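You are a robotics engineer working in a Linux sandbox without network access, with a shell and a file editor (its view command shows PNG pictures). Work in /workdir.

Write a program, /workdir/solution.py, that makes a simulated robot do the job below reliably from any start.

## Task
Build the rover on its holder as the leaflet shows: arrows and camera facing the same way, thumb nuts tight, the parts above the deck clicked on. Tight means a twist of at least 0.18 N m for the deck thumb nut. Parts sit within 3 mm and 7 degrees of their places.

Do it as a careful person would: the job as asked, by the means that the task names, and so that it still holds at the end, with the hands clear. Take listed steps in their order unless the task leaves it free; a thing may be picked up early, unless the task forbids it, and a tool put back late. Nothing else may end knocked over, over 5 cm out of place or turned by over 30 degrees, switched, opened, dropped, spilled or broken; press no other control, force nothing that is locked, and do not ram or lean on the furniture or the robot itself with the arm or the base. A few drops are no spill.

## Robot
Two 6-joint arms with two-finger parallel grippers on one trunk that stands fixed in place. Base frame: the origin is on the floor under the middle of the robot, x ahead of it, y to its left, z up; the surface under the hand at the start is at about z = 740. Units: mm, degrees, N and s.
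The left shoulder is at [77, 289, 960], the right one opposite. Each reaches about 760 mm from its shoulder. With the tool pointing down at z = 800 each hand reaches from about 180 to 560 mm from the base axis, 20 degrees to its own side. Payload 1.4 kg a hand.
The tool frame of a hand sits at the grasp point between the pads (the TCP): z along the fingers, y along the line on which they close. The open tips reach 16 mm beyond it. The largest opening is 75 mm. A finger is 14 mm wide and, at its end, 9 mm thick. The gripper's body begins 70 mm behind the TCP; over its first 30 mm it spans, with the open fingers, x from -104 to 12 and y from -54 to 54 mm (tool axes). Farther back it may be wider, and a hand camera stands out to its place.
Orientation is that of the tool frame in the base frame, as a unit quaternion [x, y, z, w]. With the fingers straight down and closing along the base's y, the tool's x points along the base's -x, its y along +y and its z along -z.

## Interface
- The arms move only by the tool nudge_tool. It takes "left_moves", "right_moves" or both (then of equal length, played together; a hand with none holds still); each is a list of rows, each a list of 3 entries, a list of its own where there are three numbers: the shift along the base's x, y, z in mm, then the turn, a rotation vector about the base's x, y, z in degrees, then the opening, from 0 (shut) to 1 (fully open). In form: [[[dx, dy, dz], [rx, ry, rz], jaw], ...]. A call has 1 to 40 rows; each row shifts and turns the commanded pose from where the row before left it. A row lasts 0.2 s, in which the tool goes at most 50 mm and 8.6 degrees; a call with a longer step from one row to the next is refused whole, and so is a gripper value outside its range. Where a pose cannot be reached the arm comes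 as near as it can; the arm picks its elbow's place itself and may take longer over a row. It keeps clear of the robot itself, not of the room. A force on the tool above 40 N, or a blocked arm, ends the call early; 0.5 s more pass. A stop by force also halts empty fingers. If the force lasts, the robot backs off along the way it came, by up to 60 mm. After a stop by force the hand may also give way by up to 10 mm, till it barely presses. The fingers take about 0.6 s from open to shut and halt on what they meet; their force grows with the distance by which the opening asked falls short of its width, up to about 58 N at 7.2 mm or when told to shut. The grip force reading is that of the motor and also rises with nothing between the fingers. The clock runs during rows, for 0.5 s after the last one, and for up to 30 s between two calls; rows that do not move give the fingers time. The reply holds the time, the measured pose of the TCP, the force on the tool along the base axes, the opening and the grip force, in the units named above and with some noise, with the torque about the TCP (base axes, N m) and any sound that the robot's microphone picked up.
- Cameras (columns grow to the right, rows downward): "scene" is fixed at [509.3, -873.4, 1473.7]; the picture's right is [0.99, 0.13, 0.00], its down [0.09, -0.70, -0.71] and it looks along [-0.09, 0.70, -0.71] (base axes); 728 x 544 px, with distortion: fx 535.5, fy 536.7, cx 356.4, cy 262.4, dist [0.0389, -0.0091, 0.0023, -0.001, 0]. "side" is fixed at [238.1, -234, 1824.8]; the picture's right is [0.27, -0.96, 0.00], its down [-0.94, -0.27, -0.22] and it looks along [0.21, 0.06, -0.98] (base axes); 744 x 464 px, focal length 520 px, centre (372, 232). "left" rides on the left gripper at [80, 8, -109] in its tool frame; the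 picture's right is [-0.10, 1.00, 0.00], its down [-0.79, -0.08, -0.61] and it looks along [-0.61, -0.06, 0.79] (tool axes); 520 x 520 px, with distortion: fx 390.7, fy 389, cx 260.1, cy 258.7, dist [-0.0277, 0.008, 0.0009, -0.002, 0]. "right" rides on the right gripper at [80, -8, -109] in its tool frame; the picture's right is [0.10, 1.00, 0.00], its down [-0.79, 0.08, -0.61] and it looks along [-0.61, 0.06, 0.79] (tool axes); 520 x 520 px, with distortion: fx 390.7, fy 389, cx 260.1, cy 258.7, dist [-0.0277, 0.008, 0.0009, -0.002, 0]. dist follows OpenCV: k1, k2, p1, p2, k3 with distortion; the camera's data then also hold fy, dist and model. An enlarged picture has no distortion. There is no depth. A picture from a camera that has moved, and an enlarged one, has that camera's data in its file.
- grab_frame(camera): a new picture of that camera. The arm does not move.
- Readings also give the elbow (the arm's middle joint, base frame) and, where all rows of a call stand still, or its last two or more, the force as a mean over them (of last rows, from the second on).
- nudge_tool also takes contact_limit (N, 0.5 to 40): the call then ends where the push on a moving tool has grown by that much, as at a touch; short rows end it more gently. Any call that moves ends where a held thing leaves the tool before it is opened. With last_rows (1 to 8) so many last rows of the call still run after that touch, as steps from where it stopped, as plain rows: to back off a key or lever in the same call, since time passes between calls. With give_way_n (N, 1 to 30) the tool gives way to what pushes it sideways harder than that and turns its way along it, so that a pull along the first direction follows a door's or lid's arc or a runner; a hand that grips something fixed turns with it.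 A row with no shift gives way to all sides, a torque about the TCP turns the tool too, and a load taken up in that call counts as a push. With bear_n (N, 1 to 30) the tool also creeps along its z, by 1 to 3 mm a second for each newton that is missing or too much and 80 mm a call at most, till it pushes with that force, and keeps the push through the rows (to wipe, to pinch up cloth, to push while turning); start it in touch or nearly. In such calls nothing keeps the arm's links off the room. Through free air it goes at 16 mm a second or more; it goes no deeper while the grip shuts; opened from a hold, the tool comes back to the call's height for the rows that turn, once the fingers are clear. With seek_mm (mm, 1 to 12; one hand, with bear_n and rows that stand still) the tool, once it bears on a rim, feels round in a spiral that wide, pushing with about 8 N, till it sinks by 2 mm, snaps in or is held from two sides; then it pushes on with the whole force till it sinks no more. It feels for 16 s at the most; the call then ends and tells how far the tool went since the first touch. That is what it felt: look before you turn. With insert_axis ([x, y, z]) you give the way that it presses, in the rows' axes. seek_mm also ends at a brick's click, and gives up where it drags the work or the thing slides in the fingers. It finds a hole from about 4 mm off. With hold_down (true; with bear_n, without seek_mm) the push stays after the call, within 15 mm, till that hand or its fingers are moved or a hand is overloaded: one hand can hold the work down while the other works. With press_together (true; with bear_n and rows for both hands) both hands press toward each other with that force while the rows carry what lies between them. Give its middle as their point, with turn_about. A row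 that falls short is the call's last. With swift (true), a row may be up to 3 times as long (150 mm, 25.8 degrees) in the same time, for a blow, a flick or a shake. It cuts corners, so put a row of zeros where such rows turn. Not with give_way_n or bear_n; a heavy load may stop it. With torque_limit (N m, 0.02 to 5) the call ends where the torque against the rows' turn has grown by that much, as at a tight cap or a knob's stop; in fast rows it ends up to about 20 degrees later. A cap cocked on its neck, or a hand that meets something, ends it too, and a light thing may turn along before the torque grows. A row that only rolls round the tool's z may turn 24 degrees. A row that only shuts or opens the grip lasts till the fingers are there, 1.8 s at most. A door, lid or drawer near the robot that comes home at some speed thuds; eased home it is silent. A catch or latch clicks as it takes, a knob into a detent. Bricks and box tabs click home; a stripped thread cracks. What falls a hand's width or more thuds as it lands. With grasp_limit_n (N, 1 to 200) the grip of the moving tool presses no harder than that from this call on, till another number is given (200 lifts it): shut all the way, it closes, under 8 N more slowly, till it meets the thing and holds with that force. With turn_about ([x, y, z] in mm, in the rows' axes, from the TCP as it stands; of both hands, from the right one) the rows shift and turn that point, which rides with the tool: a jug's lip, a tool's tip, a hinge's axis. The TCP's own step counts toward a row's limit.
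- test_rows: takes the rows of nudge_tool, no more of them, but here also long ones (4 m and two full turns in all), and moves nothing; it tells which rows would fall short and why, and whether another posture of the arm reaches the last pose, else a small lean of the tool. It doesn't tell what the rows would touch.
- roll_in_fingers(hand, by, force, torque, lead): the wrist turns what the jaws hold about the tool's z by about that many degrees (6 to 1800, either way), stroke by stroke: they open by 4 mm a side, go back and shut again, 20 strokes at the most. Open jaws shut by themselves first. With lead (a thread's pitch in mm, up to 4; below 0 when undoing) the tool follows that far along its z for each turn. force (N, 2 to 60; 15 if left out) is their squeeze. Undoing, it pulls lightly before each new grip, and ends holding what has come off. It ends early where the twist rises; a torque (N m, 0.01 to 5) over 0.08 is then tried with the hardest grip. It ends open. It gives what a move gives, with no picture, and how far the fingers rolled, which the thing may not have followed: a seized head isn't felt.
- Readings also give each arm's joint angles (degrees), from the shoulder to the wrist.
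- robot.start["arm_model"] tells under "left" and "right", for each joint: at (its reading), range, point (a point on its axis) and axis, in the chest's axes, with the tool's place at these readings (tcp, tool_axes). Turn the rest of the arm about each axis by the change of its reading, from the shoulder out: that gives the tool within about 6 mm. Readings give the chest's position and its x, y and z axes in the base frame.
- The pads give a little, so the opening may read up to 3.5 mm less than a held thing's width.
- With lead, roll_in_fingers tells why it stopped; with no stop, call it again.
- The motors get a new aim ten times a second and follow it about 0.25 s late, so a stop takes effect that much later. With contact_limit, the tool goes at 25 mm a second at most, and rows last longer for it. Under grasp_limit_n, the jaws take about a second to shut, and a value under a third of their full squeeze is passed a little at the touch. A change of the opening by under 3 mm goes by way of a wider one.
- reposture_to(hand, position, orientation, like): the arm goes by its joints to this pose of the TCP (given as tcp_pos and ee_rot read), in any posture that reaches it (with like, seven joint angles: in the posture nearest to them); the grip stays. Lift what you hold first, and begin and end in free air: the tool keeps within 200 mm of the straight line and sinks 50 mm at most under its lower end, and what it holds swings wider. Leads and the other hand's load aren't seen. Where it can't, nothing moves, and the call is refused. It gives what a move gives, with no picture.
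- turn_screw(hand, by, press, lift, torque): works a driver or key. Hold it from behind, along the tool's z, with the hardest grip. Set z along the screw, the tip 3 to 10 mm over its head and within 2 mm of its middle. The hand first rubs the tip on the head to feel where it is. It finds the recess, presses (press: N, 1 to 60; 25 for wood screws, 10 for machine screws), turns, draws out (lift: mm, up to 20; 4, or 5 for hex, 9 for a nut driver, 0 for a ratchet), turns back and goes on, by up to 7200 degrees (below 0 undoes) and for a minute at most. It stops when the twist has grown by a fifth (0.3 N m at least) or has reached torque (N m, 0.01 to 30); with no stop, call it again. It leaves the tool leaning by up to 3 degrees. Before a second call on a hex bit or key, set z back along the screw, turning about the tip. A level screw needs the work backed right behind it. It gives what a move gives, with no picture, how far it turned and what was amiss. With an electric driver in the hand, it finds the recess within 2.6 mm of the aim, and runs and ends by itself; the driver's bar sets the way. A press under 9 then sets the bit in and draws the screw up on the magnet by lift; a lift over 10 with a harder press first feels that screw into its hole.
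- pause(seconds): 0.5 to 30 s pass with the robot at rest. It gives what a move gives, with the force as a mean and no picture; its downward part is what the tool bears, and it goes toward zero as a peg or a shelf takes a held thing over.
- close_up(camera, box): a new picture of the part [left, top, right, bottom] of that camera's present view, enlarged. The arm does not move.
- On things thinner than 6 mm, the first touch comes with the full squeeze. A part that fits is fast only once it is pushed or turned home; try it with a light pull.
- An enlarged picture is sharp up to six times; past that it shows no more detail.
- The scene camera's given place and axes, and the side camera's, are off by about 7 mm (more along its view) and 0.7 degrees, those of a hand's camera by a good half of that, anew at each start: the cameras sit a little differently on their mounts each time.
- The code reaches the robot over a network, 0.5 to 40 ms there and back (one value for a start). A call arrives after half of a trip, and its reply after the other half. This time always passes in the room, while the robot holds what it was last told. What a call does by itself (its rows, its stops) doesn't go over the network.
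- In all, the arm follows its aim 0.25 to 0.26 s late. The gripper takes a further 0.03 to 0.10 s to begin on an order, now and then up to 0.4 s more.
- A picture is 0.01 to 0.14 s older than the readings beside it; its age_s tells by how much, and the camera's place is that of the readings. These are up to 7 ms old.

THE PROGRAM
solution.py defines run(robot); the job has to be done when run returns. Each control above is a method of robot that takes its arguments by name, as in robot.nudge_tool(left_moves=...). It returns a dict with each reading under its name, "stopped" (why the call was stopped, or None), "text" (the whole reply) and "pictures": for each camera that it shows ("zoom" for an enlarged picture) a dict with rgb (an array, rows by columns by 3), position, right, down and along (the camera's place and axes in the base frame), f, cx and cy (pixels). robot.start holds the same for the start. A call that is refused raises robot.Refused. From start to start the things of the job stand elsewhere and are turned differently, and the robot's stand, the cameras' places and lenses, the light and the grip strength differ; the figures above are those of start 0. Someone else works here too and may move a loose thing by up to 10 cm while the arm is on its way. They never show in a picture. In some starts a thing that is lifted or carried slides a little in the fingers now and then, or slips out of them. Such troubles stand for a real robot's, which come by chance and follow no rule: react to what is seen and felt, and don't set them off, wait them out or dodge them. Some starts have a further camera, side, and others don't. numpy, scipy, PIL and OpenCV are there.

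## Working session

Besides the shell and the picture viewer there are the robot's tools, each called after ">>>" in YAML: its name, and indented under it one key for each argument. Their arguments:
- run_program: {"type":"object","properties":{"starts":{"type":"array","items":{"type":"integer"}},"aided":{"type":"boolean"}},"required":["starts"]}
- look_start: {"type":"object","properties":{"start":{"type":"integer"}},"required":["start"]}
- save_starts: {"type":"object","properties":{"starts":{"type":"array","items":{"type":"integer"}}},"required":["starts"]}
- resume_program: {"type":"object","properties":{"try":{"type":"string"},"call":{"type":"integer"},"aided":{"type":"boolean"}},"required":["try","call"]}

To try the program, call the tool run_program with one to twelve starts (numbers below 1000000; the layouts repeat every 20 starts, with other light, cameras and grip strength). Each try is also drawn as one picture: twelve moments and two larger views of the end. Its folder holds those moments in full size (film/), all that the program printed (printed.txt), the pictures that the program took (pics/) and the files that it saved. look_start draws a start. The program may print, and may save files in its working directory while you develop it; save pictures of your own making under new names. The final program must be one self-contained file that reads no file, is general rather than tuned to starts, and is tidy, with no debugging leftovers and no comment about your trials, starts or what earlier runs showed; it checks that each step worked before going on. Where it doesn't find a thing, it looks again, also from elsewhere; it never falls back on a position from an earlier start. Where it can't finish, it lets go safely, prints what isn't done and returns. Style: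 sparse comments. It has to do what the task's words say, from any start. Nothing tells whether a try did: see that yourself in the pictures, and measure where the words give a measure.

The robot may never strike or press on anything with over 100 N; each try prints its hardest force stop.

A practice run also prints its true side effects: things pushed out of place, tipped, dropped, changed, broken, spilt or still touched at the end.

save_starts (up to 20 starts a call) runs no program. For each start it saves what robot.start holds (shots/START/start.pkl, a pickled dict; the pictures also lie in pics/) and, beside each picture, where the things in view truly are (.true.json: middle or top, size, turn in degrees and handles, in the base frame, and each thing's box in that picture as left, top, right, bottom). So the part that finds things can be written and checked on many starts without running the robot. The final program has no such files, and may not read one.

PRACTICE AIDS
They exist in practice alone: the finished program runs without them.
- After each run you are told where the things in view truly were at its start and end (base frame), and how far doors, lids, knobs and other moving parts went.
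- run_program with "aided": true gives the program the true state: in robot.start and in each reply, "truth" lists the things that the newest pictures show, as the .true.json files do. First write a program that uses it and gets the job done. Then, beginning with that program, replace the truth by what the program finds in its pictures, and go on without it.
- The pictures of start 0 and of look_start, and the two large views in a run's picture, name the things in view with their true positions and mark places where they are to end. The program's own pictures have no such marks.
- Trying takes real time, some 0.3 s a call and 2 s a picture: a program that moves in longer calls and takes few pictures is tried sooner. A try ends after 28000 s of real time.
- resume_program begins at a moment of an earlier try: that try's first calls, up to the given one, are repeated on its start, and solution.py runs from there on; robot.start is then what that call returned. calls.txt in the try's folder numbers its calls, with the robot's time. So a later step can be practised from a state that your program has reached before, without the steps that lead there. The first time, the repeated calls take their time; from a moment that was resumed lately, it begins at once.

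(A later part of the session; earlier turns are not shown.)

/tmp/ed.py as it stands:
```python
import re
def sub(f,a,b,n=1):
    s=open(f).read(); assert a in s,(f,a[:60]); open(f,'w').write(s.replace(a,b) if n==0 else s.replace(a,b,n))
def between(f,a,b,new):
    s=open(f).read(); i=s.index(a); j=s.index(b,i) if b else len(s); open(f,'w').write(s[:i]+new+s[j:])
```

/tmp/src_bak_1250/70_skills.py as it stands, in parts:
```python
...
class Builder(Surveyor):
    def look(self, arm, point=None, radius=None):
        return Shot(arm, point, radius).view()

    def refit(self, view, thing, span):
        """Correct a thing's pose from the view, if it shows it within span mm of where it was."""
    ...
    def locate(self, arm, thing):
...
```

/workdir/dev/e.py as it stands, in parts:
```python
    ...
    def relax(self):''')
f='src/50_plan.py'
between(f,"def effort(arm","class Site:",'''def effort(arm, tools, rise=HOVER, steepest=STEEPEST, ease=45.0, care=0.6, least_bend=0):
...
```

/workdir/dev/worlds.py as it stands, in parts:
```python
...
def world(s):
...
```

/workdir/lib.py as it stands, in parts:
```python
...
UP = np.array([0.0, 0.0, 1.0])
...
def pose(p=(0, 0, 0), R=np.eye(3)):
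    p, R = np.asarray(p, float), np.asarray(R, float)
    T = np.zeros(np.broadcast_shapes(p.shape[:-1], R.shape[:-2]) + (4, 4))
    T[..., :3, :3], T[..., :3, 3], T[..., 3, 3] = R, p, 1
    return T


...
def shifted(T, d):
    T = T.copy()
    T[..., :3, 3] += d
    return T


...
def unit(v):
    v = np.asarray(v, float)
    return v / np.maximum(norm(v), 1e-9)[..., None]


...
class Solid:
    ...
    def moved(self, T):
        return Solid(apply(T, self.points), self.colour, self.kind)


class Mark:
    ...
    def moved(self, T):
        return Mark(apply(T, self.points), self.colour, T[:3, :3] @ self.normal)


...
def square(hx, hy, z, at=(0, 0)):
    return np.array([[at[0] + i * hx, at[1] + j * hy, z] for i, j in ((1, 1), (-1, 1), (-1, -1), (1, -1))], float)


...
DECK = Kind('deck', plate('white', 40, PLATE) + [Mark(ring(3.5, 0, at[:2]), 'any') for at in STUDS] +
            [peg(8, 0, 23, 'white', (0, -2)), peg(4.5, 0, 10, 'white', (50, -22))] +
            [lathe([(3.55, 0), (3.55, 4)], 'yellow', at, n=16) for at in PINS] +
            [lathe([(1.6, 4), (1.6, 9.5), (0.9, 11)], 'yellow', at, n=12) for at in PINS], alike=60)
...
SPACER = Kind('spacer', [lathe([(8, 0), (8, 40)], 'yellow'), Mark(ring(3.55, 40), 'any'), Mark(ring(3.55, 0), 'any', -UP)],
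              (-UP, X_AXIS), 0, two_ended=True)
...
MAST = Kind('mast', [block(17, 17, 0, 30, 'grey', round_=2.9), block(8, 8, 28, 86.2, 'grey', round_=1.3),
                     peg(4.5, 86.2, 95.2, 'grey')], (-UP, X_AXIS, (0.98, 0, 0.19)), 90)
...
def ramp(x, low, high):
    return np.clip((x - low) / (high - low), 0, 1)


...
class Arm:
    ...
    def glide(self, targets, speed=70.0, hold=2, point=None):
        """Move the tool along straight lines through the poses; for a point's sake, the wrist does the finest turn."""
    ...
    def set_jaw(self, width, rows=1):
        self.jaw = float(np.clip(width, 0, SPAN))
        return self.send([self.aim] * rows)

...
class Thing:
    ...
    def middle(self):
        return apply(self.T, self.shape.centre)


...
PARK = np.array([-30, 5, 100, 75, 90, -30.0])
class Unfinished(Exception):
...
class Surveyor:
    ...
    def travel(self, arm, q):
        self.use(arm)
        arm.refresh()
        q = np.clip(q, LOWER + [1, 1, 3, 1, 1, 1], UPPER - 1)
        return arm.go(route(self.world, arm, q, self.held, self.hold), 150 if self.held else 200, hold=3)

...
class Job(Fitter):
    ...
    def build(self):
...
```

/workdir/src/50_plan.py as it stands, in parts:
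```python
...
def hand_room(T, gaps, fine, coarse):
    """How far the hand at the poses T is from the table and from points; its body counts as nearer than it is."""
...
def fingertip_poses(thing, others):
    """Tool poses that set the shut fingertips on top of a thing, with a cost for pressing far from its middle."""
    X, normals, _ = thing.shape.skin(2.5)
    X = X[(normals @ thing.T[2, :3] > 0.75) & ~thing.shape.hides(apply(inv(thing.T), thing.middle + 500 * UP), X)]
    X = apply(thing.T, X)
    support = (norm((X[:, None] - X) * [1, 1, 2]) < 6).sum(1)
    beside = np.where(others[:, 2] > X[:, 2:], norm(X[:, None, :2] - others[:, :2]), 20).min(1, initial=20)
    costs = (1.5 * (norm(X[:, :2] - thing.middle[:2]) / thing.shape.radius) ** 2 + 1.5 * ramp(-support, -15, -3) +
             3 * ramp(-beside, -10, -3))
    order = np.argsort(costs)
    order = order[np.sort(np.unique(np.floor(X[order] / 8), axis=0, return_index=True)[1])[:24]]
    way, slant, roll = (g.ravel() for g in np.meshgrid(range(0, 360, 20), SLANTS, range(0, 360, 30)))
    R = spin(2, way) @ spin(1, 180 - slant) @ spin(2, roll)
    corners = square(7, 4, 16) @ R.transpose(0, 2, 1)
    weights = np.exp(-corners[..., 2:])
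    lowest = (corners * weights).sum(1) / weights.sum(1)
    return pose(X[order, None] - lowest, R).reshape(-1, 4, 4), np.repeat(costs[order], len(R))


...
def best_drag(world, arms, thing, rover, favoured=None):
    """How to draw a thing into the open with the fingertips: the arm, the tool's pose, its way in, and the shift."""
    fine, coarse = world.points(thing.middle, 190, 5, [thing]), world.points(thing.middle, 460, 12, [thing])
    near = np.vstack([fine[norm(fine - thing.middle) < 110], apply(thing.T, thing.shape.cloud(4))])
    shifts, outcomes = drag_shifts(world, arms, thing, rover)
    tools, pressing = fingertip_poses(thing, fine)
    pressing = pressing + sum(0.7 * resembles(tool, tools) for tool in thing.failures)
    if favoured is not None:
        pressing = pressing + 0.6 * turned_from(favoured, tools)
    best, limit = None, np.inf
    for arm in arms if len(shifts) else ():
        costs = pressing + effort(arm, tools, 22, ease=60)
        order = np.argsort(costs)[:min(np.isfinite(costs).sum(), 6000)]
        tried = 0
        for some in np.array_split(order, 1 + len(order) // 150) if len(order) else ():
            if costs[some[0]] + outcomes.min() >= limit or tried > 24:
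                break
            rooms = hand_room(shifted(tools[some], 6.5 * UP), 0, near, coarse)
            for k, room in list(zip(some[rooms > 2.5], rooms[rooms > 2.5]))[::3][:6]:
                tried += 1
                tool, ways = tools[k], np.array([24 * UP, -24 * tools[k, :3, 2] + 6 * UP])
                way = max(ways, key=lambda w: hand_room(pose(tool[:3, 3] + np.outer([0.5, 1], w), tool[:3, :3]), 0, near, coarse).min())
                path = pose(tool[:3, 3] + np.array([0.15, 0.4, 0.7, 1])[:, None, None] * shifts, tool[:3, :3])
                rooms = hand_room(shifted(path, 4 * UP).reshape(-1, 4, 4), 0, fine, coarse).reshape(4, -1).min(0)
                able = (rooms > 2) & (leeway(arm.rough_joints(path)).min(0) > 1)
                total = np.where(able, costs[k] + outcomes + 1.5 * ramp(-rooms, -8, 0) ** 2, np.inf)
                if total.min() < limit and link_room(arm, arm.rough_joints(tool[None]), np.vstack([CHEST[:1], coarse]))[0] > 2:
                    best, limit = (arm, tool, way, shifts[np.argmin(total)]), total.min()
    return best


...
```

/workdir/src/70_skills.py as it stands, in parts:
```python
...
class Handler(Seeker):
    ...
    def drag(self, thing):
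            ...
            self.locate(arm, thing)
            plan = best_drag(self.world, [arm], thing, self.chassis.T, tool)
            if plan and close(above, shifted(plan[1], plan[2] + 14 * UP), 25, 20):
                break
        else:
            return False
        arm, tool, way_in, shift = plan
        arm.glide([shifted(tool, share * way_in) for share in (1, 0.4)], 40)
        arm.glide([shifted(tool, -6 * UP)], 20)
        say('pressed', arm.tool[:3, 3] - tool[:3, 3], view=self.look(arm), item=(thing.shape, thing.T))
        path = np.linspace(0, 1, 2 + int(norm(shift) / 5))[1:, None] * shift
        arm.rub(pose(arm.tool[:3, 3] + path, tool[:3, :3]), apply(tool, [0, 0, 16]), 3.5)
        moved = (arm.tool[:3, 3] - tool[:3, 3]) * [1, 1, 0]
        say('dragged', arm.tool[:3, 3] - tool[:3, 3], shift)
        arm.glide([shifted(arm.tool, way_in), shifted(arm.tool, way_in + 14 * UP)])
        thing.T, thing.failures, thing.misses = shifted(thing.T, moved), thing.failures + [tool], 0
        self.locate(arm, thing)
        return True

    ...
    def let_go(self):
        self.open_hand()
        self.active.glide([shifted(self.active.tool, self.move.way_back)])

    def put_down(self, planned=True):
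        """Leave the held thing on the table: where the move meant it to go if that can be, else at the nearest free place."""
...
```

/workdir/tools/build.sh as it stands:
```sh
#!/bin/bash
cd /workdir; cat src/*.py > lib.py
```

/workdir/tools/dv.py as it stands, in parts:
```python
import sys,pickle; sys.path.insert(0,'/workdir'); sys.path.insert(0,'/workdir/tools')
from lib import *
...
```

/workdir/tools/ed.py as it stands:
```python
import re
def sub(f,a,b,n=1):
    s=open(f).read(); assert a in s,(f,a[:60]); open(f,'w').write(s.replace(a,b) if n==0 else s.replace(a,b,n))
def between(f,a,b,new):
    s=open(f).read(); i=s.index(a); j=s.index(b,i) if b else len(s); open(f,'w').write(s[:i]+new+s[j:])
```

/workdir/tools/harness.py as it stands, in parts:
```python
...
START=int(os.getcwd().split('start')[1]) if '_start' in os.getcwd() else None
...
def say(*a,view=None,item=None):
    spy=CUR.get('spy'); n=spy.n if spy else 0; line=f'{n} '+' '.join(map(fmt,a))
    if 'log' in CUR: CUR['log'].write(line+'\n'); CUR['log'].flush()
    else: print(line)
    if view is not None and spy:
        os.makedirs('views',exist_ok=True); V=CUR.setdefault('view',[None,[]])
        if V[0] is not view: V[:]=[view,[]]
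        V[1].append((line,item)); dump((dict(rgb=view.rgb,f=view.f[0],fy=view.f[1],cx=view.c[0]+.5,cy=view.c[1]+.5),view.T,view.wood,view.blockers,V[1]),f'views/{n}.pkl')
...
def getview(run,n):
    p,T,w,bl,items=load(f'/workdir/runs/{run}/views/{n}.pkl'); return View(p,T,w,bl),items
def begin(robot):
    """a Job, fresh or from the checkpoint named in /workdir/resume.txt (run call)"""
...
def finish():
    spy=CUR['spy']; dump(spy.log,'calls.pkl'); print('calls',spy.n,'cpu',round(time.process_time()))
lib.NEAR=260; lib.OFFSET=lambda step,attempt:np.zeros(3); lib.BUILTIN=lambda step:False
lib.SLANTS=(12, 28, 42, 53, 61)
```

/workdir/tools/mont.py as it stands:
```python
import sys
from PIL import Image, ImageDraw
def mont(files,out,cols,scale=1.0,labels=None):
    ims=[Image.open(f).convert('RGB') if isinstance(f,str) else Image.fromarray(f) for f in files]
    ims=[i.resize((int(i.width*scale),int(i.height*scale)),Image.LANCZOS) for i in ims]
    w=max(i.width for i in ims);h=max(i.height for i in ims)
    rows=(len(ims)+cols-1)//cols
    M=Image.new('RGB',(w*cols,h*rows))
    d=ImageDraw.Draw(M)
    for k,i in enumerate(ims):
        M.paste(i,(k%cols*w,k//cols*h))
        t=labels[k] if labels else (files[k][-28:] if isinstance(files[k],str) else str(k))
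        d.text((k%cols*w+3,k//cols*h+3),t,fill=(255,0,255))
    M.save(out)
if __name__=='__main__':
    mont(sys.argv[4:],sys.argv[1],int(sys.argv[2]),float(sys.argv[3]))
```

>>> run_program:
  starts: [107,110,111,118,112,106,101,105]

```text
start 107: the program ran to its end; ended at 170 s after 78 calls; force stops 0; side effects: none; picture: runs/035_start107/film.png
truly, at the start (base frame, mm): wheel drive middle [638.0, 328.0, 762.0], turned -131.0 degrees; wheel drive middle [504.0, 151.0, 762.0], turned 146.0 degrees; wheel drive middle [759.0, 128.0, 762.0], turned -91.0 degrees; battery pack middle [452.0, 39.0, 752.0], turned -24.0 degrees; deck spacer middle [419.0, 320.0, 760.0], turned -102.0 degrees; deck spacer middle [354.0, 275.0, 760.0], turned -46.0 degrees; deck spacer middle [408.0, 150.0, 760.0], turned 97.0 degrees; rover deck middle [405.0, -397.0, 754.0], turned -88.0 degrees; deck thumb nut middle [533.0, 21.0, 747.0], turned -48.0 degrees; deck thumb nut middle [353.0, 179.0, 747.0], turned -105.0 degrees; deck thumb nut middle [527.0, 278.0, 747.0], turned 174.0 degrees; driver board middle [580.0, -331.0, 749.0], turned -83.0 degrees; camera mast middle [485.0, -591.0, 787.0], turned -149.0 degrees; mast camera middle [649.0, -63.0, 763.0], turned -116.0 degrees; stop button middle [641.0, -479.0, 755.0], turned -33.0 degrees; rover chassis middle [450.0, -130.0, 793.0], turned -90.0 degrees
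truly, at the end (base frame, mm): wheel drive middle [638.0, 328.0, 762.0], turned -131.0 degrees; wheel drive middle [504.0, 151.0, 762.0], turned 146.0 degrees; wheel drive middle [698.0, 207.0, 762.0], turned -90.0 degrees; battery pack middle [452.0, 39.0, 752.0], turned -24.0 degrees; deck spacer middle [419.0, 320.0, 760.0], turned -102.0 degrees; deck spacer middle [354.0, 275.0, 760.0], turned -46.0 degrees; deck spacer middle [408.0, 150.0, 760.0], turned 97.0 degrees; rover deck middle [405.0, -397.0, 754.0], turned -88.0 degrees; deck thumb nut middle [533.0, 21.0, 747.0], turned -48.0 degrees; deck thumb nut middle [353.0, 179.0, 747.0], turned -105.0 degrees; deck thumb nut middle [527.0, 278.0, 747.0], turned 174.0 degrees; driver board middle [580.0, -331.0, 749.0], turned -83.0 degrees; camera mast middle [485.0, -591.0, 787.0], turned -149.0 degrees; mast camera middle [649.0, -63.0, 763.0], turned -116.0 degrees; stop button middle [641.0, -479.0, 755.0], turned -33.0 degrees; wheel rest middle [614.0, 140.0, 750.0], turned -90.0 degrees
wheel drive True [769. 120. 760.] [-64.  62.   3.]
wheel drive True [705. 182. 763.] [-1. 25.  1.]
calls 78 cpu 42
rss 342

start 110: the program ran to its end; ended at 189 s after 103 calls; force stops 0; side effects: none; picture: runs/035_start110/film.png
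truly, at the start (base frame, mm): wheel drive middle [594.0, 375.0, 762.0], turned 14.0 degrees; wheel drive middle [516.0, 73.0, 762.0], turned 57.0 degrees; wheel drive middle [529.0, 222.0, 762.0], turned 13.0 degrees; battery pack middle [338.0, 34.0, 752.0], turned 90.0 degrees; deck spacer middle [327.0, -196.0, 760.0], turned 89.0 degrees; deck spacer middle [404.0, 239.0, 760.0], turned 121.0 degrees; deck spacer middle [443.0, 77.0, 760.0], turned 107.0 degrees; rover deck middle [477.0, -408.0, 754.0], turned 85.0 degrees; deck thumb nut middle [462.0, 283.0, 747.0], turned -24.0 degrees; deck thumb nut middle [570.0, 294.0, 747.0], turned -8.0 degrees; deck thumb nut middle [778.0, 145.0, 747.0], turned 16.0 degrees; driver board middle [619.0, -216.0, 749.0], turned -161.0 degrees; camera mast middle [753.0, -495.0, 787.0], turned 145.0 degrees; mast camera middle [489.0, -620.0, 763.0], turned 41.0 degrees; stop button middle [660.0, -398.0, 755.0], turned 32.0 degrees; rover chassis middle [450.0, -130.0, 793.0], turned -90.0 degrees
truly, at the end (base frame, mm): wheel drive middle [594.0, 375.0, 762.0], turned 14.0 degrees; wheel drive middle [516.0, 73.0, 762.0], turned 57.0 degrees; wheel drive middle [528.0, 222.0, 762.0], turned 13.0 degrees; battery pack middle [338.0, 34.0, 752.0], turned 90.0 degrees; deck spacer middle [327.0, -196.0, 760.0], turned 89.0 degrees; deck spacer middle [404.0, 239.0, 760.0], turned 121.0 degrees; deck spacer middle [443.0, 77.0, 760.0], turned 107.0 degrees; rover deck middle [477.0, -408.0, 754.0], turned 85.0 degrees; deck thumb nut middle [462.0, 283.0, 747.0], turned -24.0 degrees; deck thumb nut middle [570.0, 294.0, 747.0], turned -8.0 degrees; deck thumb nut middle [776.0, 217.0, 747.0], turned 19.0 degrees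; driver board middle [619.0, -216.0, 749.0], turned -161.0 degrees; camera mast middle [753.0, -495.0, 787.0], turned 145.0 degrees; mast camera middle [489.0, -620.0, 763.0], turned 41.0 degrees; stop button middle [660.0, -398.0, 755.0], turned 32.0 degrees; wheel rest middle [611.0, 140.0, 750.0], turned -89.0 degrees
thumb nut True [770. 160. 747.] [-19.  76.   2.]
thumb nut lost [751. 236. 749.] [24. -9. -4.]
calls 103 cpu 41
rss 329

start 111: the program ran to its end; ended at 180 s after 78 calls; force stops 0; side effects: none; picture: runs/035_start111/film.png
truly, at the start (base frame, mm): wheel drive middle [421.0, 324.0, 762.0], turned 13.0 degrees; wheel drive middle [668.0, 193.0, 762.0], turned -1.0 degrees; wheel drive middle [506.0, 79.0, 762.0], turned -51.0 degrees; battery pack middle [352.0, 228.0, 752.0], turned 5.0 degrees; deck spacer middle [351.0, 144.0, 760.0], turned -30.0 degrees; deck spacer middle [422.0, 23.0, 760.0], turned -113.0 degrees; deck spacer middle [533.0, 209.0, 760.0], turned -71.0 degrees; rover deck middle [435.0, -394.0, 754.0], turned -100.0 degrees; deck thumb nut middle [398.0, 170.0, 747.0], turned 55.0 degrees; deck thumb nut middle [361.0, -3.0, 747.0], turned 33.0 degrees; deck thumb nut middle [534.0, 284.0, 747.0], turned -35.0 degrees; driver board middle [354.0, -164.0, 749.0], turned -162.0 degrees; camera mast middle [699.0, -431.0, 787.0], turned -115.0 degrees; mast camera middle [633.0, -166.0, 763.0], turned -34.0 degrees; stop button middle [640.0, -229.0, 755.0], turned -17.0 degrees; rover chassis middle [450.0, -130.0, 793.0], turned -90.0 degrees
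truly, at the end (base frame, mm): wheel drive middle [421.0, 324.0, 762.0], turned 13.0 degrees; wheel drive middle [668.0, 193.0, 762.0], turned -1.0 degrees; wheel drive middle [506.0, 79.0, 762.0], turned -51.0 degrees; battery pack middle [352.0, 228.0, 752.0], turned 5.0 degrees; deck spacer middle [351.0, 144.0, 760.0], turned -30.0 degrees; deck spacer middle [422.0, 23.0, 760.0], turned -113.0 degrees; deck spacer middle [533.0, 209.0, 760.0], turned -71.0 degrees; rover deck middle [435.0, -394.0, 754.0], turned -100.0 degrees; deck thumb nut middle [398.0, 170.0, 747.0], turned 55.0 degrees; deck thumb nut middle [361.0, -3.0, 747.0], turned 33.0 degrees; deck thumb nut middle [534.0, 284.0, 747.0], turned -35.0 degrees; driver board middle [311.0, -283.0, 749.0], turned -160.0 degrees; camera mast middle [699.0, -431.0, 787.0], turned -115.0 degrees; mast camera middle [633.0, -166.0, 763.0], turned -34.0 degrees; stop button middle [640.0, -229.0, 755.0], turned -17.0 degrees; rover chassis middle [450.0, -130.0, 793.0], turned -90.0 degrees
driver board True [ 340. -159.  749.] [-41. -69.  -1.]
driver board True [ 299. -228.  749.] [  2. -53.   1.]
calls 78 cpu 45
rss 340

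start 118: the program ran to its end; ended at 189 s after 78 calls; force stops 0; side effects: none; picture: runs/035_start118/film.png
truly, at the start (base frame, mm): wheel drive middle [533.0, 293.0, 762.0], turned 21.0 degrees; wheel drive middle [562.0, 49.0, 772.0], turned 177.0 degrees; wheel drive middle [570.0, -261.0, 762.0], turned 89.0 degrees; battery pack middle [371.0, 29.0, 752.0], turned 65.0 degrees; deck spacer middle [465.0, 45.0, 760.0], turned -40.0 degrees; deck spacer middle [454.0, 92.0, 760.0], turned -28.0 degrees; deck spacer middle [723.0, 108.0, 760.0], turned 67.0 degrees; rover deck middle [365.0, -514.0, 754.0], turned 91.0 degrees; deck thumb nut middle [370.0, 198.0, 747.0], turned 118.0 degrees; deck thumb nut middle [308.0, 150.0, 747.0], turned 64.0 degrees; deck thumb nut middle [357.0, -61.0, 747.0], turned 135.0 degrees; driver board middle [310.0, -220.0, 749.0], turned -77.0 degrees; camera mast middle [555.0, -178.0, 787.0], turned -19.0 degrees; mast camera middle [620.0, -356.0, 763.0], turned -32.0 degrees; stop button middle [593.0, -528.0, 755.0], turned 161.0 degrees; rover chassis middle [400.0, -180.0, 793.0], turned -90.0 degrees
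truly, at the end (base frame, mm): wheel drive middle [533.0, 293.0, 762.0], turned 21.0 degrees; wheel drive middle [562.0, 49.0, 772.0], turned 177.0 degrees; wheel drive middle [570.0, -261.0, 762.0], turned 89.0 degrees; battery pack middle [371.0, 29.0, 752.0], turned 65.0 degrees; deck spacer middle [465.0, 45.0, 760.0], turned -40.0 degrees; deck spacer middle [454.0, 92.0, 760.0], turned -28.0 degrees; deck spacer middle [723.0, 108.0, 760.0], turned 67.0 degrees; rover deck middle [365.0, -514.0, 754.0], turned 91.0 degrees; deck thumb nut middle [370.0, 198.0, 747.0], turned 118.0 degrees; deck thumb nut middle [308.0, 150.0, 747.0], turned 64.0 degrees; deck thumb nut middle [357.0, -61.0, 747.0], turned 135.0 degrees; driver board middle [278.0, -366.0, 749.0], turned -77.0 degrees; camera mast middle [555.0, -178.0, 787.0], turned -19.0 degrees; mast camera middle [620.0, -356.0, 763.0], turned -32.0 degrees; stop button middle [593.0, -528.0, 755.0], turned 161.0 degrees; rover chassis middle [400.0, -180.0, 793.0], turned -90.0 degrees
driver board True [ 296. -211.  749.] [ 13. -78.  -0.]
driver board True [ 309. -289.  749.] [-42. -69.   0.]
calls 78 cpu 46
rss 350

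start 112: the program ran to its end; ended at 172 s after 77 calls; force stops 0; side effects: none; picture: runs/035_start112/film.png
truly, at the start (base frame, mm): wheel drive middle [450.0, 226.0, 762.0], turned -8.0 degrees; wheel drive middle [599.0, 141.0, 772.0], turned -176.0 degrees; wheel drive middle [605.0, 56.0, 772.0], turned -176.0 degrees; battery pack middle [471.0, 89.0, 752.0], turned -180.0 degrees; deck spacer middle [585.0, -229.0, 760.0], turned -5.0 degrees; deck spacer middle [682.0, 169.0, 760.0], turned 132.0 degrees; deck spacer middle [534.0, 50.0, 760.0], turned 155.0 degrees; rover deck middle [487.0, -378.0, 754.0], turned -10.0 degrees; deck thumb nut middle [397.0, 45.0, 747.0], turned -26.0 degrees; deck thumb nut middle [407.0, 305.0, 747.0], turned -142.0 degrees; deck thumb nut middle [334.0, 113.0, 747.0], turned -151.0 degrees; driver board middle [569.0, -81.0, 749.0], turned 26.0 degrees; camera mast middle [351.0, -537.0, 787.0], turned 27.0 degrees; mast camera middle [710.0, -394.0, 763.0], turned -53.0 degrees; stop button middle [455.0, -596.0, 755.0], turned -128.0 degrees; rover chassis middle [450.0, -130.0, 793.0], turned -90.0 degrees
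truly, at the end (base frame, mm): wheel drive middle [450.0, 226.0, 762.0], turned -8.0 degrees; wheel drive middle [599.0, 141.0, 772.0], turned -176.0 degrees; wheel drive middle [605.0, 56.0, 772.0], turned -176.0 degrees; battery pack middle [471.0, 89.0, 752.0], turned -180.0 degrees; deck spacer middle [585.0, -229.0, 760.0], turned -5.0 degrees; deck spacer middle [682.0, 169.0, 760.0], turned 132.0 degrees; deck spacer middle [534.0, 50.0, 760.0], turned 155.0 degrees; rover deck middle [487.0, -378.0, 754.0], turned -10.0 degrees; deck thumb nut middle [397.0, 45.0, 747.0], turned -26.0 degrees; deck thumb nut middle [407.0, 305.0, 747.0], turned -142.0 degrees; deck thumb nut middle [334.0, 113.0, 747.0], turned -151.0 degrees; driver board middle [582.0, -178.0, 749.0], turned 26.0 degrees; camera mast middle [351.0, -537.0, 787.0], turned 27.0 degrees; mast camera middle [710.0, -394.0, 763.0], turned -53.0 degrees; stop button middle [455.0, -596.0, 755.0], turned -128.0 degrees; rover chassis middle [450.0, -130.0, 793.0], turned -90.0 degrees
driver board True [560. -92. 749.] [ 21. -80.   0.]
driver board True [ 581. -171.  749.] [-14. -18.  -0.]
calls 77 cpu 44
rss 372

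start 106: the program ran to its end; ended at 186 s after 85 calls; force stops 0; side effects: none; picture: runs/035_start106/film.png
truly, at the start (base frame, mm): wheel drive middle [569.0, 314.0, 762.0], turned -75.0 degrees; wheel drive middle [540.0, 115.0, 765.0], turned 104.0 degrees; wheel drive middle [643.0, -48.0, 762.0], turned -171.0 degrees; battery pack middle [422.0, 293.0, 752.0], turned 64.0 degrees; deck spacer middle [371.0, 96.0, 760.0], turned -118.0 degrees; deck spacer middle [399.0, 223.0, 760.0], turned -133.0 degrees; deck spacer middle [332.0, -4.0, 760.0], turned 5.0 degrees; rover deck middle [442.0, -445.0, 754.0], turned -99.0 degrees; deck thumb nut middle [339.0, -146.0, 747.0], turned -81.0 degrees; deck thumb nut middle [387.0, 145.0, 747.0], turned 136.0 degrees; deck thumb nut middle [383.0, -66.0, 747.0], turned 126.0 degrees; driver board middle [599.0, -180.0, 749.0], turned -41.0 degrees; camera mast middle [672.0, -187.0, 787.0], turned 90.0 degrees; mast camera middle [603.0, -492.0, 763.0], turned -147.0 degrees; stop button middle [612.0, -369.0, 755.0], turned 171.0 degrees; rover chassis middle [450.0, -180.0, 793.0], turned -90.0 degrees
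truly, at the end (base frame, mm): wheel drive middle [569.0, 314.0, 762.0], turned -75.0 degrees; wheel drive middle [540.0, 115.0, 765.0], turned 104.0 degrees; wheel drive middle [630.0, -90.0, 765.0], turned 139.0 degrees; battery pack middle [422.0, 293.0, 752.0], turned 64.0 degrees; deck spacer middle [371.0, 96.0, 760.0], turned -118.0 degrees; deck spacer middle [399.0, 223.0, 760.0], turned -133.0 degrees; deck spacer middle [332.0, -4.0, 760.0], turned 5.0 degrees; rover deck middle [442.0, -445.0, 754.0], turned -99.0 degrees; deck thumb nut middle [339.0, -146.0, 747.0], turned -81.0 degrees; deck thumb nut middle [387.0, 145.0, 747.0], turned 136.0 degrees; deck thumb nut middle [383.0, -66.0, 747.0], turned 126.0 degrees; driver board middle [575.0, -257.0, 749.0], turned -40.0 degrees; camera mast middle [672.0, -187.0, 787.0], turned 90.0 degrees; mast camera middle [603.0, -492.0, 763.0], turned -147.0 degrees; stop button middle [612.0, -369.0, 755.0], turned 171.0 degrees; rover chassis middle [450.0, -180.0, 793.0], turned -90.0 degrees
driver board True [ 610. -169.  748.] [-21. -80.   1.]
wheel drive lost [654. -35. 763.] [-14. -45.   2.]
calls 85 cpu 52
rss 359

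start 101: the program ran to its end; ended at 232 s after 105 calls; force stops 0; side effects: none; picture: runs/035_start101/film.png
truly, at the start (base frame, mm): wheel drive middle [471.0, 313.0, 762.0], turned 142.0 degrees; wheel drive middle [505.0, 175.0, 762.0], turned -18.0 degrees; wheel drive middle [625.0, 325.0, 762.0], turned 27.0 degrees; battery pack middle [402.0, 150.0, 752.0], turned -96.0 degrees; deck spacer middle [381.0, 301.0, 760.0], turned 57.0 degrees; deck spacer middle [321.0, -143.0, 760.0], turned 103.0 degrees; deck spacer middle [456.0, 93.0, 760.0], turned -100.0 degrees; rover deck middle [425.0, -425.0, 754.0], turned -84.0 degrees; deck thumb nut middle [512.0, 20.0, 747.0], turned -69.0 degrees; deck thumb nut middle [339.0, 24.0, 747.0], turned -2.0 degrees; deck thumb nut middle [697.0, -167.0, 747.0], turned -17.0 degrees; driver board middle [614.0, -277.0, 749.0], turned 63.0 degrees; camera mast middle [605.0, -375.0, 787.0], turned -7.0 degrees; mast camera middle [726.0, -422.0, 763.0], turned -168.0 degrees; stop button middle [532.0, -590.0, 755.0], turned 27.0 degrees; rover chassis middle [450.0, -130.0, 793.0], turned -90.0 degrees
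truly, at the end (base frame, mm): wheel drive middle [471.0, 313.0, 762.0], turned 142.0 degrees; wheel drive middle [505.0, 175.0, 762.0], turned -18.0 degrees; wheel drive middle [625.0, 325.0, 762.0], turned 27.0 degrees; battery pack middle [429.0, 157.0, 752.0], turned -96.0 degrees; deck spacer middle [381.0, 301.0, 760.0], turned 57.0 degrees; deck spacer middle [321.0, -143.0, 760.0], turned 103.0 degrees; deck spacer middle [456.0, 93.0, 760.0], turned -100.0 degrees; rover deck middle [425.0, -425.0, 754.0], turned -84.0 degrees; deck thumb nut middle [516.0, 18.0, 747.0], turned -65.0 degrees; deck thumb nut middle [339.0, 24.0, 747.0], turned -2.0 degrees; deck thumb nut middle [697.0, -167.0, 747.0], turned -17.0 degrees; driver board middle [532.0, -301.0, 749.0], turned 63.0 degrees; camera mast middle [605.0, -375.0, 787.0], turned -7.0 degrees; mast camera middle [726.0, -422.0, 763.0], turned -168.0 degrees; stop button middle [532.0, -590.0, 755.0], turned 27.0 degrees; rover chassis middle [450.0, -130.0, 793.0], turned -90.0 degrees
battery True [405. 158. 752.] [28.  6.  1.]
thumb nut lost [509.  21. 746.] [  3. -10.  -2.]
driver board True [ 589. -286.  749.] [-85. -21.   0.]
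calls 105 cpu 54
rss 343

start 105: the program ran to its end; ended at 191 s after 86 calls; force stops 0; side effects: none; picture: runs/035_start105/film.png
truly, at the start (base frame, mm): wheel drive middle [509.0, 196.0, 762.0], turned -112.0 degrees; wheel drive middle [664.0, 162.0, 771.0], turned 36.0 degrees; wheel drive middle [656.0, -51.0, 762.0], turned -17.0 degrees; battery pack middle [562.0, 338.0, 752.0], turned 17.0 degrees; deck spacer middle [432.0, 220.0, 760.0], turned -177.0 degrees; deck spacer middle [325.0, -131.0, 760.0], turned 73.0 degrees; deck spacer middle [533.0, 98.0, 760.0], turned -173.0 degrees; rover deck middle [389.0, -399.0, 754.0], turned 13.0 degrees; deck thumb nut middle [329.0, 109.0, 747.0], turned 103.0 degrees; deck thumb nut middle [380.0, 158.0, 747.0], turned -91.0 degrees; deck thumb nut middle [423.0, 362.0, 747.0], turned 104.0 degrees; driver board middle [601.0, -251.0, 749.0], turned 72.0 degrees; camera mast middle [613.0, -410.0, 787.0], turned 1.0 degrees; mast camera middle [565.0, -443.0, 763.0], turned 85.0 degrees; stop button middle [516.0, -557.0, 755.0], turned 165.0 degrees; rover chassis middle [450.0, -130.0, 793.0], turned -90.0 degrees
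truly, at the end (base frame, mm): wheel drive middle [509.0, 196.0, 762.0], turned -112.0 degrees; wheel drive middle [664.0, 162.0, 771.0], turned 36.0 degrees; wheel drive middle [656.0, -51.0, 762.0], turned -17.0 degrees; battery pack middle [483.0, 382.0, 752.0], turned 17.0 degrees; deck spacer middle [432.0, 220.0, 760.0], turned -177.0 degrees; deck spacer middle [325.0, -131.0, 760.0], turned 73.0 degrees; deck spacer middle [533.0, 98.0, 760.0], turned -173.0 degrees; rover deck middle [389.0, -399.0, 754.0], turned 13.0 degrees; deck thumb nut middle [329.0, 109.0, 747.0], turned 103.0 degrees; deck thumb nut middle [380.0, 158.0, 747.0], turned -91.0 degrees; deck thumb nut middle [437.0, 359.0, 747.0], turned 112.0 degrees; driver board middle [549.0, -314.0, 749.0], turned 71.0 degrees; camera mast middle [613.0, -410.0, 787.0], turned 1.0 degrees; mast camera middle [565.0, -443.0, 763.0], turned 85.0 degrees; stop button middle [516.0, -557.0, 755.0], turned 165.0 degrees; rover chassis middle [450.0, -130.0, 793.0], turned -90.0 degrees
battery True [584. 347. 752.] [-78.  49.   3.]
thumb nut True [445. 376. 746.] [15. -1.  9.]
driver board True [ 598. -247.  749.] [-55. -59.   2.]
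calls 86 cpu 43
rss 333
```

```bash
cd /workdir; for s in 110 101 105 106; do echo == $s; grep -v "noticed" runs/035_start$s/say.txt | grep -E "drag|pressed|search|LOST|gone|refit (thumb|wheel)" | cut -c1-170 | tail -n 22; done
```

```text
== 110
69 == drag thumb nut [770.5 159.7 746.6] left [11.2 92.9 29.0 1.7 99.3 94.7] [-20.7 77.3 0.0] 118.60
71 refit thumb nut [-5.7 1.1 0.6 0.4 -0.8 1.9] 0.74 0.93 1.00
74 pressed [1.8 -0.9 4.8]
75 dragged [-18.9 77.2 7.0] [-20.7 77.3 0.0]
77 refit thumb nut [5.5 -2.0 1.5 0.4 -1.0 4.0] 0.70 0.93 1.00
77 == drag thumb nut [751.3 236.0 748.7] left [7.9 82.3 38.9 10.2 80.3 -68.3] [-80.0 0.0 0.0] 155.90
85 refit thumb nut [-1.0 -7.2 -2.4 1.3 1.1 11.0] 0.92 0.94 1.00
93 pressed [3.8 0.7 3.8]
94 dragged [-82.9 0.8 -7.2] [-80.0 0.0 0.0]
96 refit thumb nut [-21.9 -3.9 1.6 0.0 0.0 0.1] 0.02 0.00 0.97
96 search 0.14 0.01 0.82
96 LOST thumb nut [668.7 229.4 746.2]
103 refit wheel drive [0.4 6.0 1.2 -1.2 0.5 0.5] 0.66 0.92 1.00
103 refit wheel drive [-0.5 2.1 2.0 -0.3 -1.1 0.1] 0.68 0.95 0.92
103 refit thumb nut [-2.1 -3.3 0.1 0.4 0.2 2.3] 0.95 0.94 1.00
== 101
59 == drag battery [405.0 157.8 752.0] left [21.6 31.9 113.7 30.5 99.8 92.0] [24.1 6.5 0.0] 113.80
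61 refit wheel drive [-0.3 1.0 2.6 0.0 -0.7 0.3] 0.82 0.91 1.00
64 pressed [-1.6 0.1 2.7]
65 dragged [25.3 5.1 2.9] [24.1 6.5 0.0]
67 refit wheel drive [0.3 -1.2 0.1 0.1 0.2 -0.3] 0.87 0.91 1.00
70 refit wheel drive [0.0 0.0 0.0 0.0 0.0 0.0] 0.00 0.00 0.00
70 refit thumb nut [2.0 1.3 -0.2 -0.4 1.3 2.3] 0.84 0.88 0.85
70 refit thumb nut [0.1 -0.1 0.7 0.0 -0.1 0.3] 0.98 0.93 1.00
84 refit wheel drive [-1.5 0.7 -0.8 0.1 0.0 -0.1] 0.87 0.95 1.00
84 refit wheel drive [2.0 -2.1 1.3 -0.3 0.2 0.3] 0.89 0.94 1.00
84 == drag thumb nut [509.0 21.4 746.2] left [33.5 60.5 64.4 47.1 81.1 -105.0] [-35.4 35.4 0.0] 175.70
87 refit thumb nut [-5.5 -3.2 0.3 0.2 -0.7 -3.5] 0.92 0.91 1.00
90 pressed [2.4 -1.2 4.5]
91 dragged [-83.3 56.1 -9.5] [-69.3 40.0 0.0]
93 refit thumb nut [17.6 5.2 1.0 -0.0 -0.0 -0.2] 0.07 0.02 0.64
93 search 0.14 0.00 0.33
93 LOST thumb nut [420.1 74.5 746.6]
95 refit thumb nut [-0.1 -3.9 1.0 -0.0 0.0 -1.1] 1.00 0.98 0.12
97 == drag driver board [589.4 -286.1 748.7] right [-0.3 67.2 47.8 55.8 97.6 86.1] [-77.3 -20.7 0.0] 215.90
102 pressed [1.1 0.7 3.2]
103 dragged [-83.9 -17.9 4.0] [-77.3 -20.7 0.0]
== 105
59 == drag battery [584.4 347.1 752.1] left [13.5 61.0 77.1 21.0 146.5 1.9] [-69.3 40.0 0.0] 113.70
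64 pressed [2.1 2.4 3.4]
65 dragged [-76.5 46.4 4.0] [-69.3 40.0 0.0]
67 == drag thumb nut [444.6 375.9 746.4] left [1.3 37.0 157.6 -62.1 127.3 85.0] [-12.5 21.7 0.0] 149.30
70 refit thumb nut [4.6 6.2 5.8 -0.0 -0.1 15.2] 0.74 0.94 1.00
73 pressed [9.0 -1.3 5.3]
74 dragged [-15.5 16.6 -8.3] [-12.5 21.7 0.0]
76 refit thumb nut [11.7 -18.1 -5.4 -0.2 0.1 -1.0] 0.15 0.42 1.00
76 search 0.87 0.91 1.00
78 == drag driver board [598.1 -247.0 748.6] right [-3.5 48.8 106.3 -21.9 52.2 -55.0] [-56.6 -56.6 0.0] 175.00
83 pressed [6.2 1.3 2.6]
84 dragged [-50.1 -58.9 3.4] [-56.6 -56.6 0.0]
== 106
66 == drag driver board [609.8 -168.6 748.4] right [7.2 60.6 61.6 41.2 85.9 77.5] [-20.7 -77.3 0.0] 145.70
71 pressed [5.0 0.9 4.1]
72 dragged [-19.3 -78.5 4.3] [-20.7 -77.3 0.0]
74 == drag wheel drive [654.1 -34.9 763.3] right [20.2 59.7 59.7 27.6 89.0 90.2] [-40.0 -69.3 0.0] 162.10
76 refit wheel drive [-1.3 1.1 2.1 -0.5 -0.5 0.6] 0.76 0.95 1.00
79 pressed [4.9 2.3 5.6]
80 dragged [-62.4 -82.7 -26.6] [-40.0 -69.3 0.0]
82 refit wheel drive [6.6 12.8 -6.4 -2.6 -6.5 2.9] 0.07 0.04 0.85
82 search 0.16 0.49 1.00
82 LOST wheel drive [591.6 -119.1 765.5]
```

```bash
cd /workdir; cat > /tmp/t3.py <<'EOF'
from harness import *
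from dv import ov,mont
ims=[];lab=[]
for run,n in [('035_start110',74),('035_start110',93),('035_start101',90),('035_start105',73),('035_start106',79),('035_start101',64)]:
    v,items=getview(run,n); ims.append(cv2.resize(v.rgb[170:400,140:400],None,fx=2,fy=2,interpolation=cv2.INTER_CUBIC)); lab.append(run[4:]+' '+str(n))
    print(v.blockers[0][1][:3,3], items[0][1][1][:3,3])
mont(ims,'v/a.png',3,labels=lab)
EOF
./py /tmp/t3.py
```

```text
[753.81 161.82 769.98] [764.65 160.51 740.05]
[737.45 223.97 772.2 ] [751.54 228.86 739.  ]
[503.01  17.18 774.97] [503.22  18.33 739.44]
[446.52 379.61 779.23] [448.73 382.48 745.03]
[644.81 -37.2  818.64] [662.46 -26.63 748.87]
[404.92 161.58 785.34] [405.98 158.74 741.68]
```

View /workdir/v/a.png

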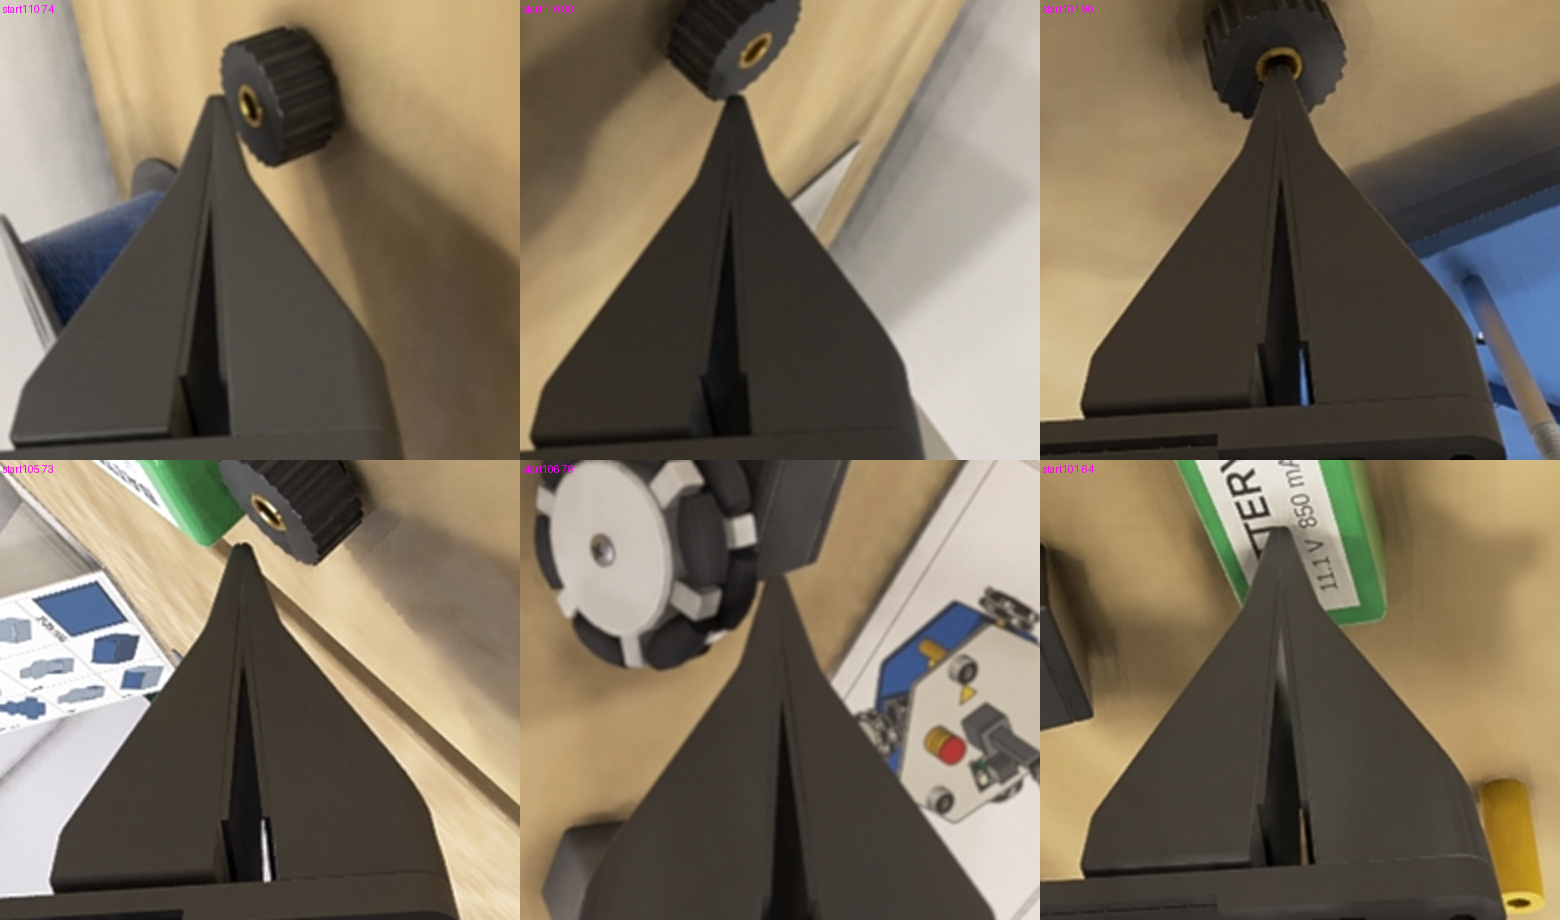

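```bash
cd /workdir; cat > /tmp/e3.py <<'EOF'
from ed import *
f='src/50_plan.py'
sub(f,"SLANTS","(12, 28, 42, 53, 61)")
sub(f,"corners = square(7, 4, 16)","corners = square(7, 9, 16)")
sub(f,'''    """Tool poses that set the shut fingertips on top of a thing, with a cost for pressing far from its middle."""''',
 '''    """Tool poses that set the shut fingertips on top of a thing, where they touch it, and a cost for a poor place."""''')
sub(f,"np.floor(X[order] / 8)","np.floor(X[order] / (thing.shape.radius / 4.5))")
sub(f,"""    return pose(X[order, None] - lowest, R).reshape(-1, 4, 4), np.repeat(costs[order], len(R))""",
"""    return pose(X[order, None] - lowest, R).reshape(-1, 4, 4), np.repeat(X[order], len(R), 0), np.repeat(costs[order], len(R))""")
sub(f,"    tools, pressing = fingertip_poses(thing, fine)\n","""    tools, spots, pressing = fingertip_poses(thing, fine)
    tipping = 1.5 * ramp((spots - thing.middle) @ unit(shifts).T, -4, 3) * (thing.shape.radius < 30)
""")
sub(f,"        order = np.argsort(costs)[:min(np.isfinite(costs).sum(), 6000)]","        hopes = costs + (tipping + outcomes).min(1)\n        order = np.argsort(hopes)[:min(np.isfinite(costs).sum(), 6000)]")
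sub(f,"if costs[some[0]] + outcomes.min() >= limit or tried > 24:","if hopes[some[0]] >= limit or tried > 24:")
sub(f,"costs[k] + outcomes + 1.5","costs[k] + tipping[k] + outcomes + 1.5")
sub(f,"rooms = hand_room(shifted(tools[some], 6.5 * UP), 0, near, coarse)","rooms = hand_room(shifted(tools[some], 4.5 * UP), 0, near, coarse)")
sub(f,"hand_room(shifted(path, 4 * UP).reshape(-1, 4, 4)","hand_room(shifted(path, 2 * UP).reshape(-1, 4, 4)")
f='src/70_skills.py'
sub(f,"""        arm.glide([shifted(tool, -6 * UP)], 20)
""","""        before = thing.middle
        self.world.refit(self.look(arm), thing, 8)
        tool = shifted(tool, thing.middle - before)
        arm.glide([shifted(tool, 4 * UP), shifted(tool, -5 * UP)], 20)
""")
sub(f,"""        thing.T, thing.failures, thing.misses = shifted(thing.T, moved), thing.failures + [tool], 0
        self.locate(arm, thing)
""","""        held_on = arm.tool[2, 3] - tool[2, 3] > way_in[2] + 9
        thing.T, thing.failures, thing.misses = shifted(thing.T, moved * held_on), thing.failures + [tool], 0
        self.locate(arm, thing)
""")
sub(f,"""        moved = (arm.tool[:3, 3] - tool[:3, 3]) * [1, 1, 0]
""","""        moved = arm.tool[:3, 3] - tool[:3, 3]
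""")
sub(f,"""        held_on = arm.tool[2, 3] - tool[2, 3] > way_in[2] + 9
        thing.T, thing.failures, thing.misses = shifted(thing.T, moved * held_on), thing.failures + [tool], 0
""","""        thing.T = shifted(thing.T, moved * [1, 1, 0] * (1 if moved[2] > -5 else 0.2))
        thing.failures, thing.misses = thing.failures + [tool], 0
""")
sub('tools/harness.py',"lib.SLANTS=(12, 28, 42, 53, 61)\n","")
EOF
./py /tmp/e3.py; ./py dev/fake.py 6 7 10 11 12 13 17 18 19 3
cat > solution.py <<'EOF'
import sys; sys.path[:0]=['/workdir','/workdir/tools']
from harness import *
import resource
def run(robot):
    lib.BUILTIN=lambda step:START%2==1
    job=begin(robot); plain=Job.carry_out
    def carry_out(self,step):
        try: plain(self,step)
        except Exception as e:
            print('FAILED',step.kind.name,e if isinstance(e,Unfinished) else traceback.format_exc()[-450:]); say('FAILED',traceback.format_exc())
            if step.kind in (SPACER,DECK,MAST): raise Unfinished('dev end')
            if self.held:
                try: self.put_down(planned=False)
                except Exception: self.let_go()
            elif self.active: self.active.set_jaw(40); self.active.glide([shifted(self.active.tool,40*UP)])
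            step.seats=[]
    Job.carry_out=carry_out
    try:
        job.build(); job.travel(job.active,PARK); print('DONE')
    except Unfinished as e: print('UNFINISHED',e)
    except Exception: print(traceback.format_exc()[-500:])
    finish(); print('rss',resource.getrusage(0).ru_maxrss//1024)
EOF
cp solution.py /tmp/stub.py; tools/build.sh
```

```text
6 18 24s  drive drag [-35. -35.];  board drag [-21. -77.]; | 8s |
7 20 18s | 0s |;  drive drag [-69.  40.];  drive c5.9
10 23 20s | 0s |; mb nut drag [-21.  77.]; mb nut drag [-69.  40.]; mb nut c5.3; mast c5.1
11 21 20s  board drag [-40. -69.]; | 4s |
12 20 20s  board drag [ 21. -77.];  board>r3.0; | 7s |; camera c5.3
13 20 11s  board drag [-69. -40.]; | 1s |;  drive c5.6;  drive c4.6
17 19 13s mb nut>r2.2; | 3s |; mb nut c5.6
18 20 18s  board drag [-40. -69.]; | 5s |; spacer c5.2
19 20 17s  board drag [-21.  77.]; | 2s |; button drag [-69. -40.]
3 19 16s | 0s |; button c7.8
```

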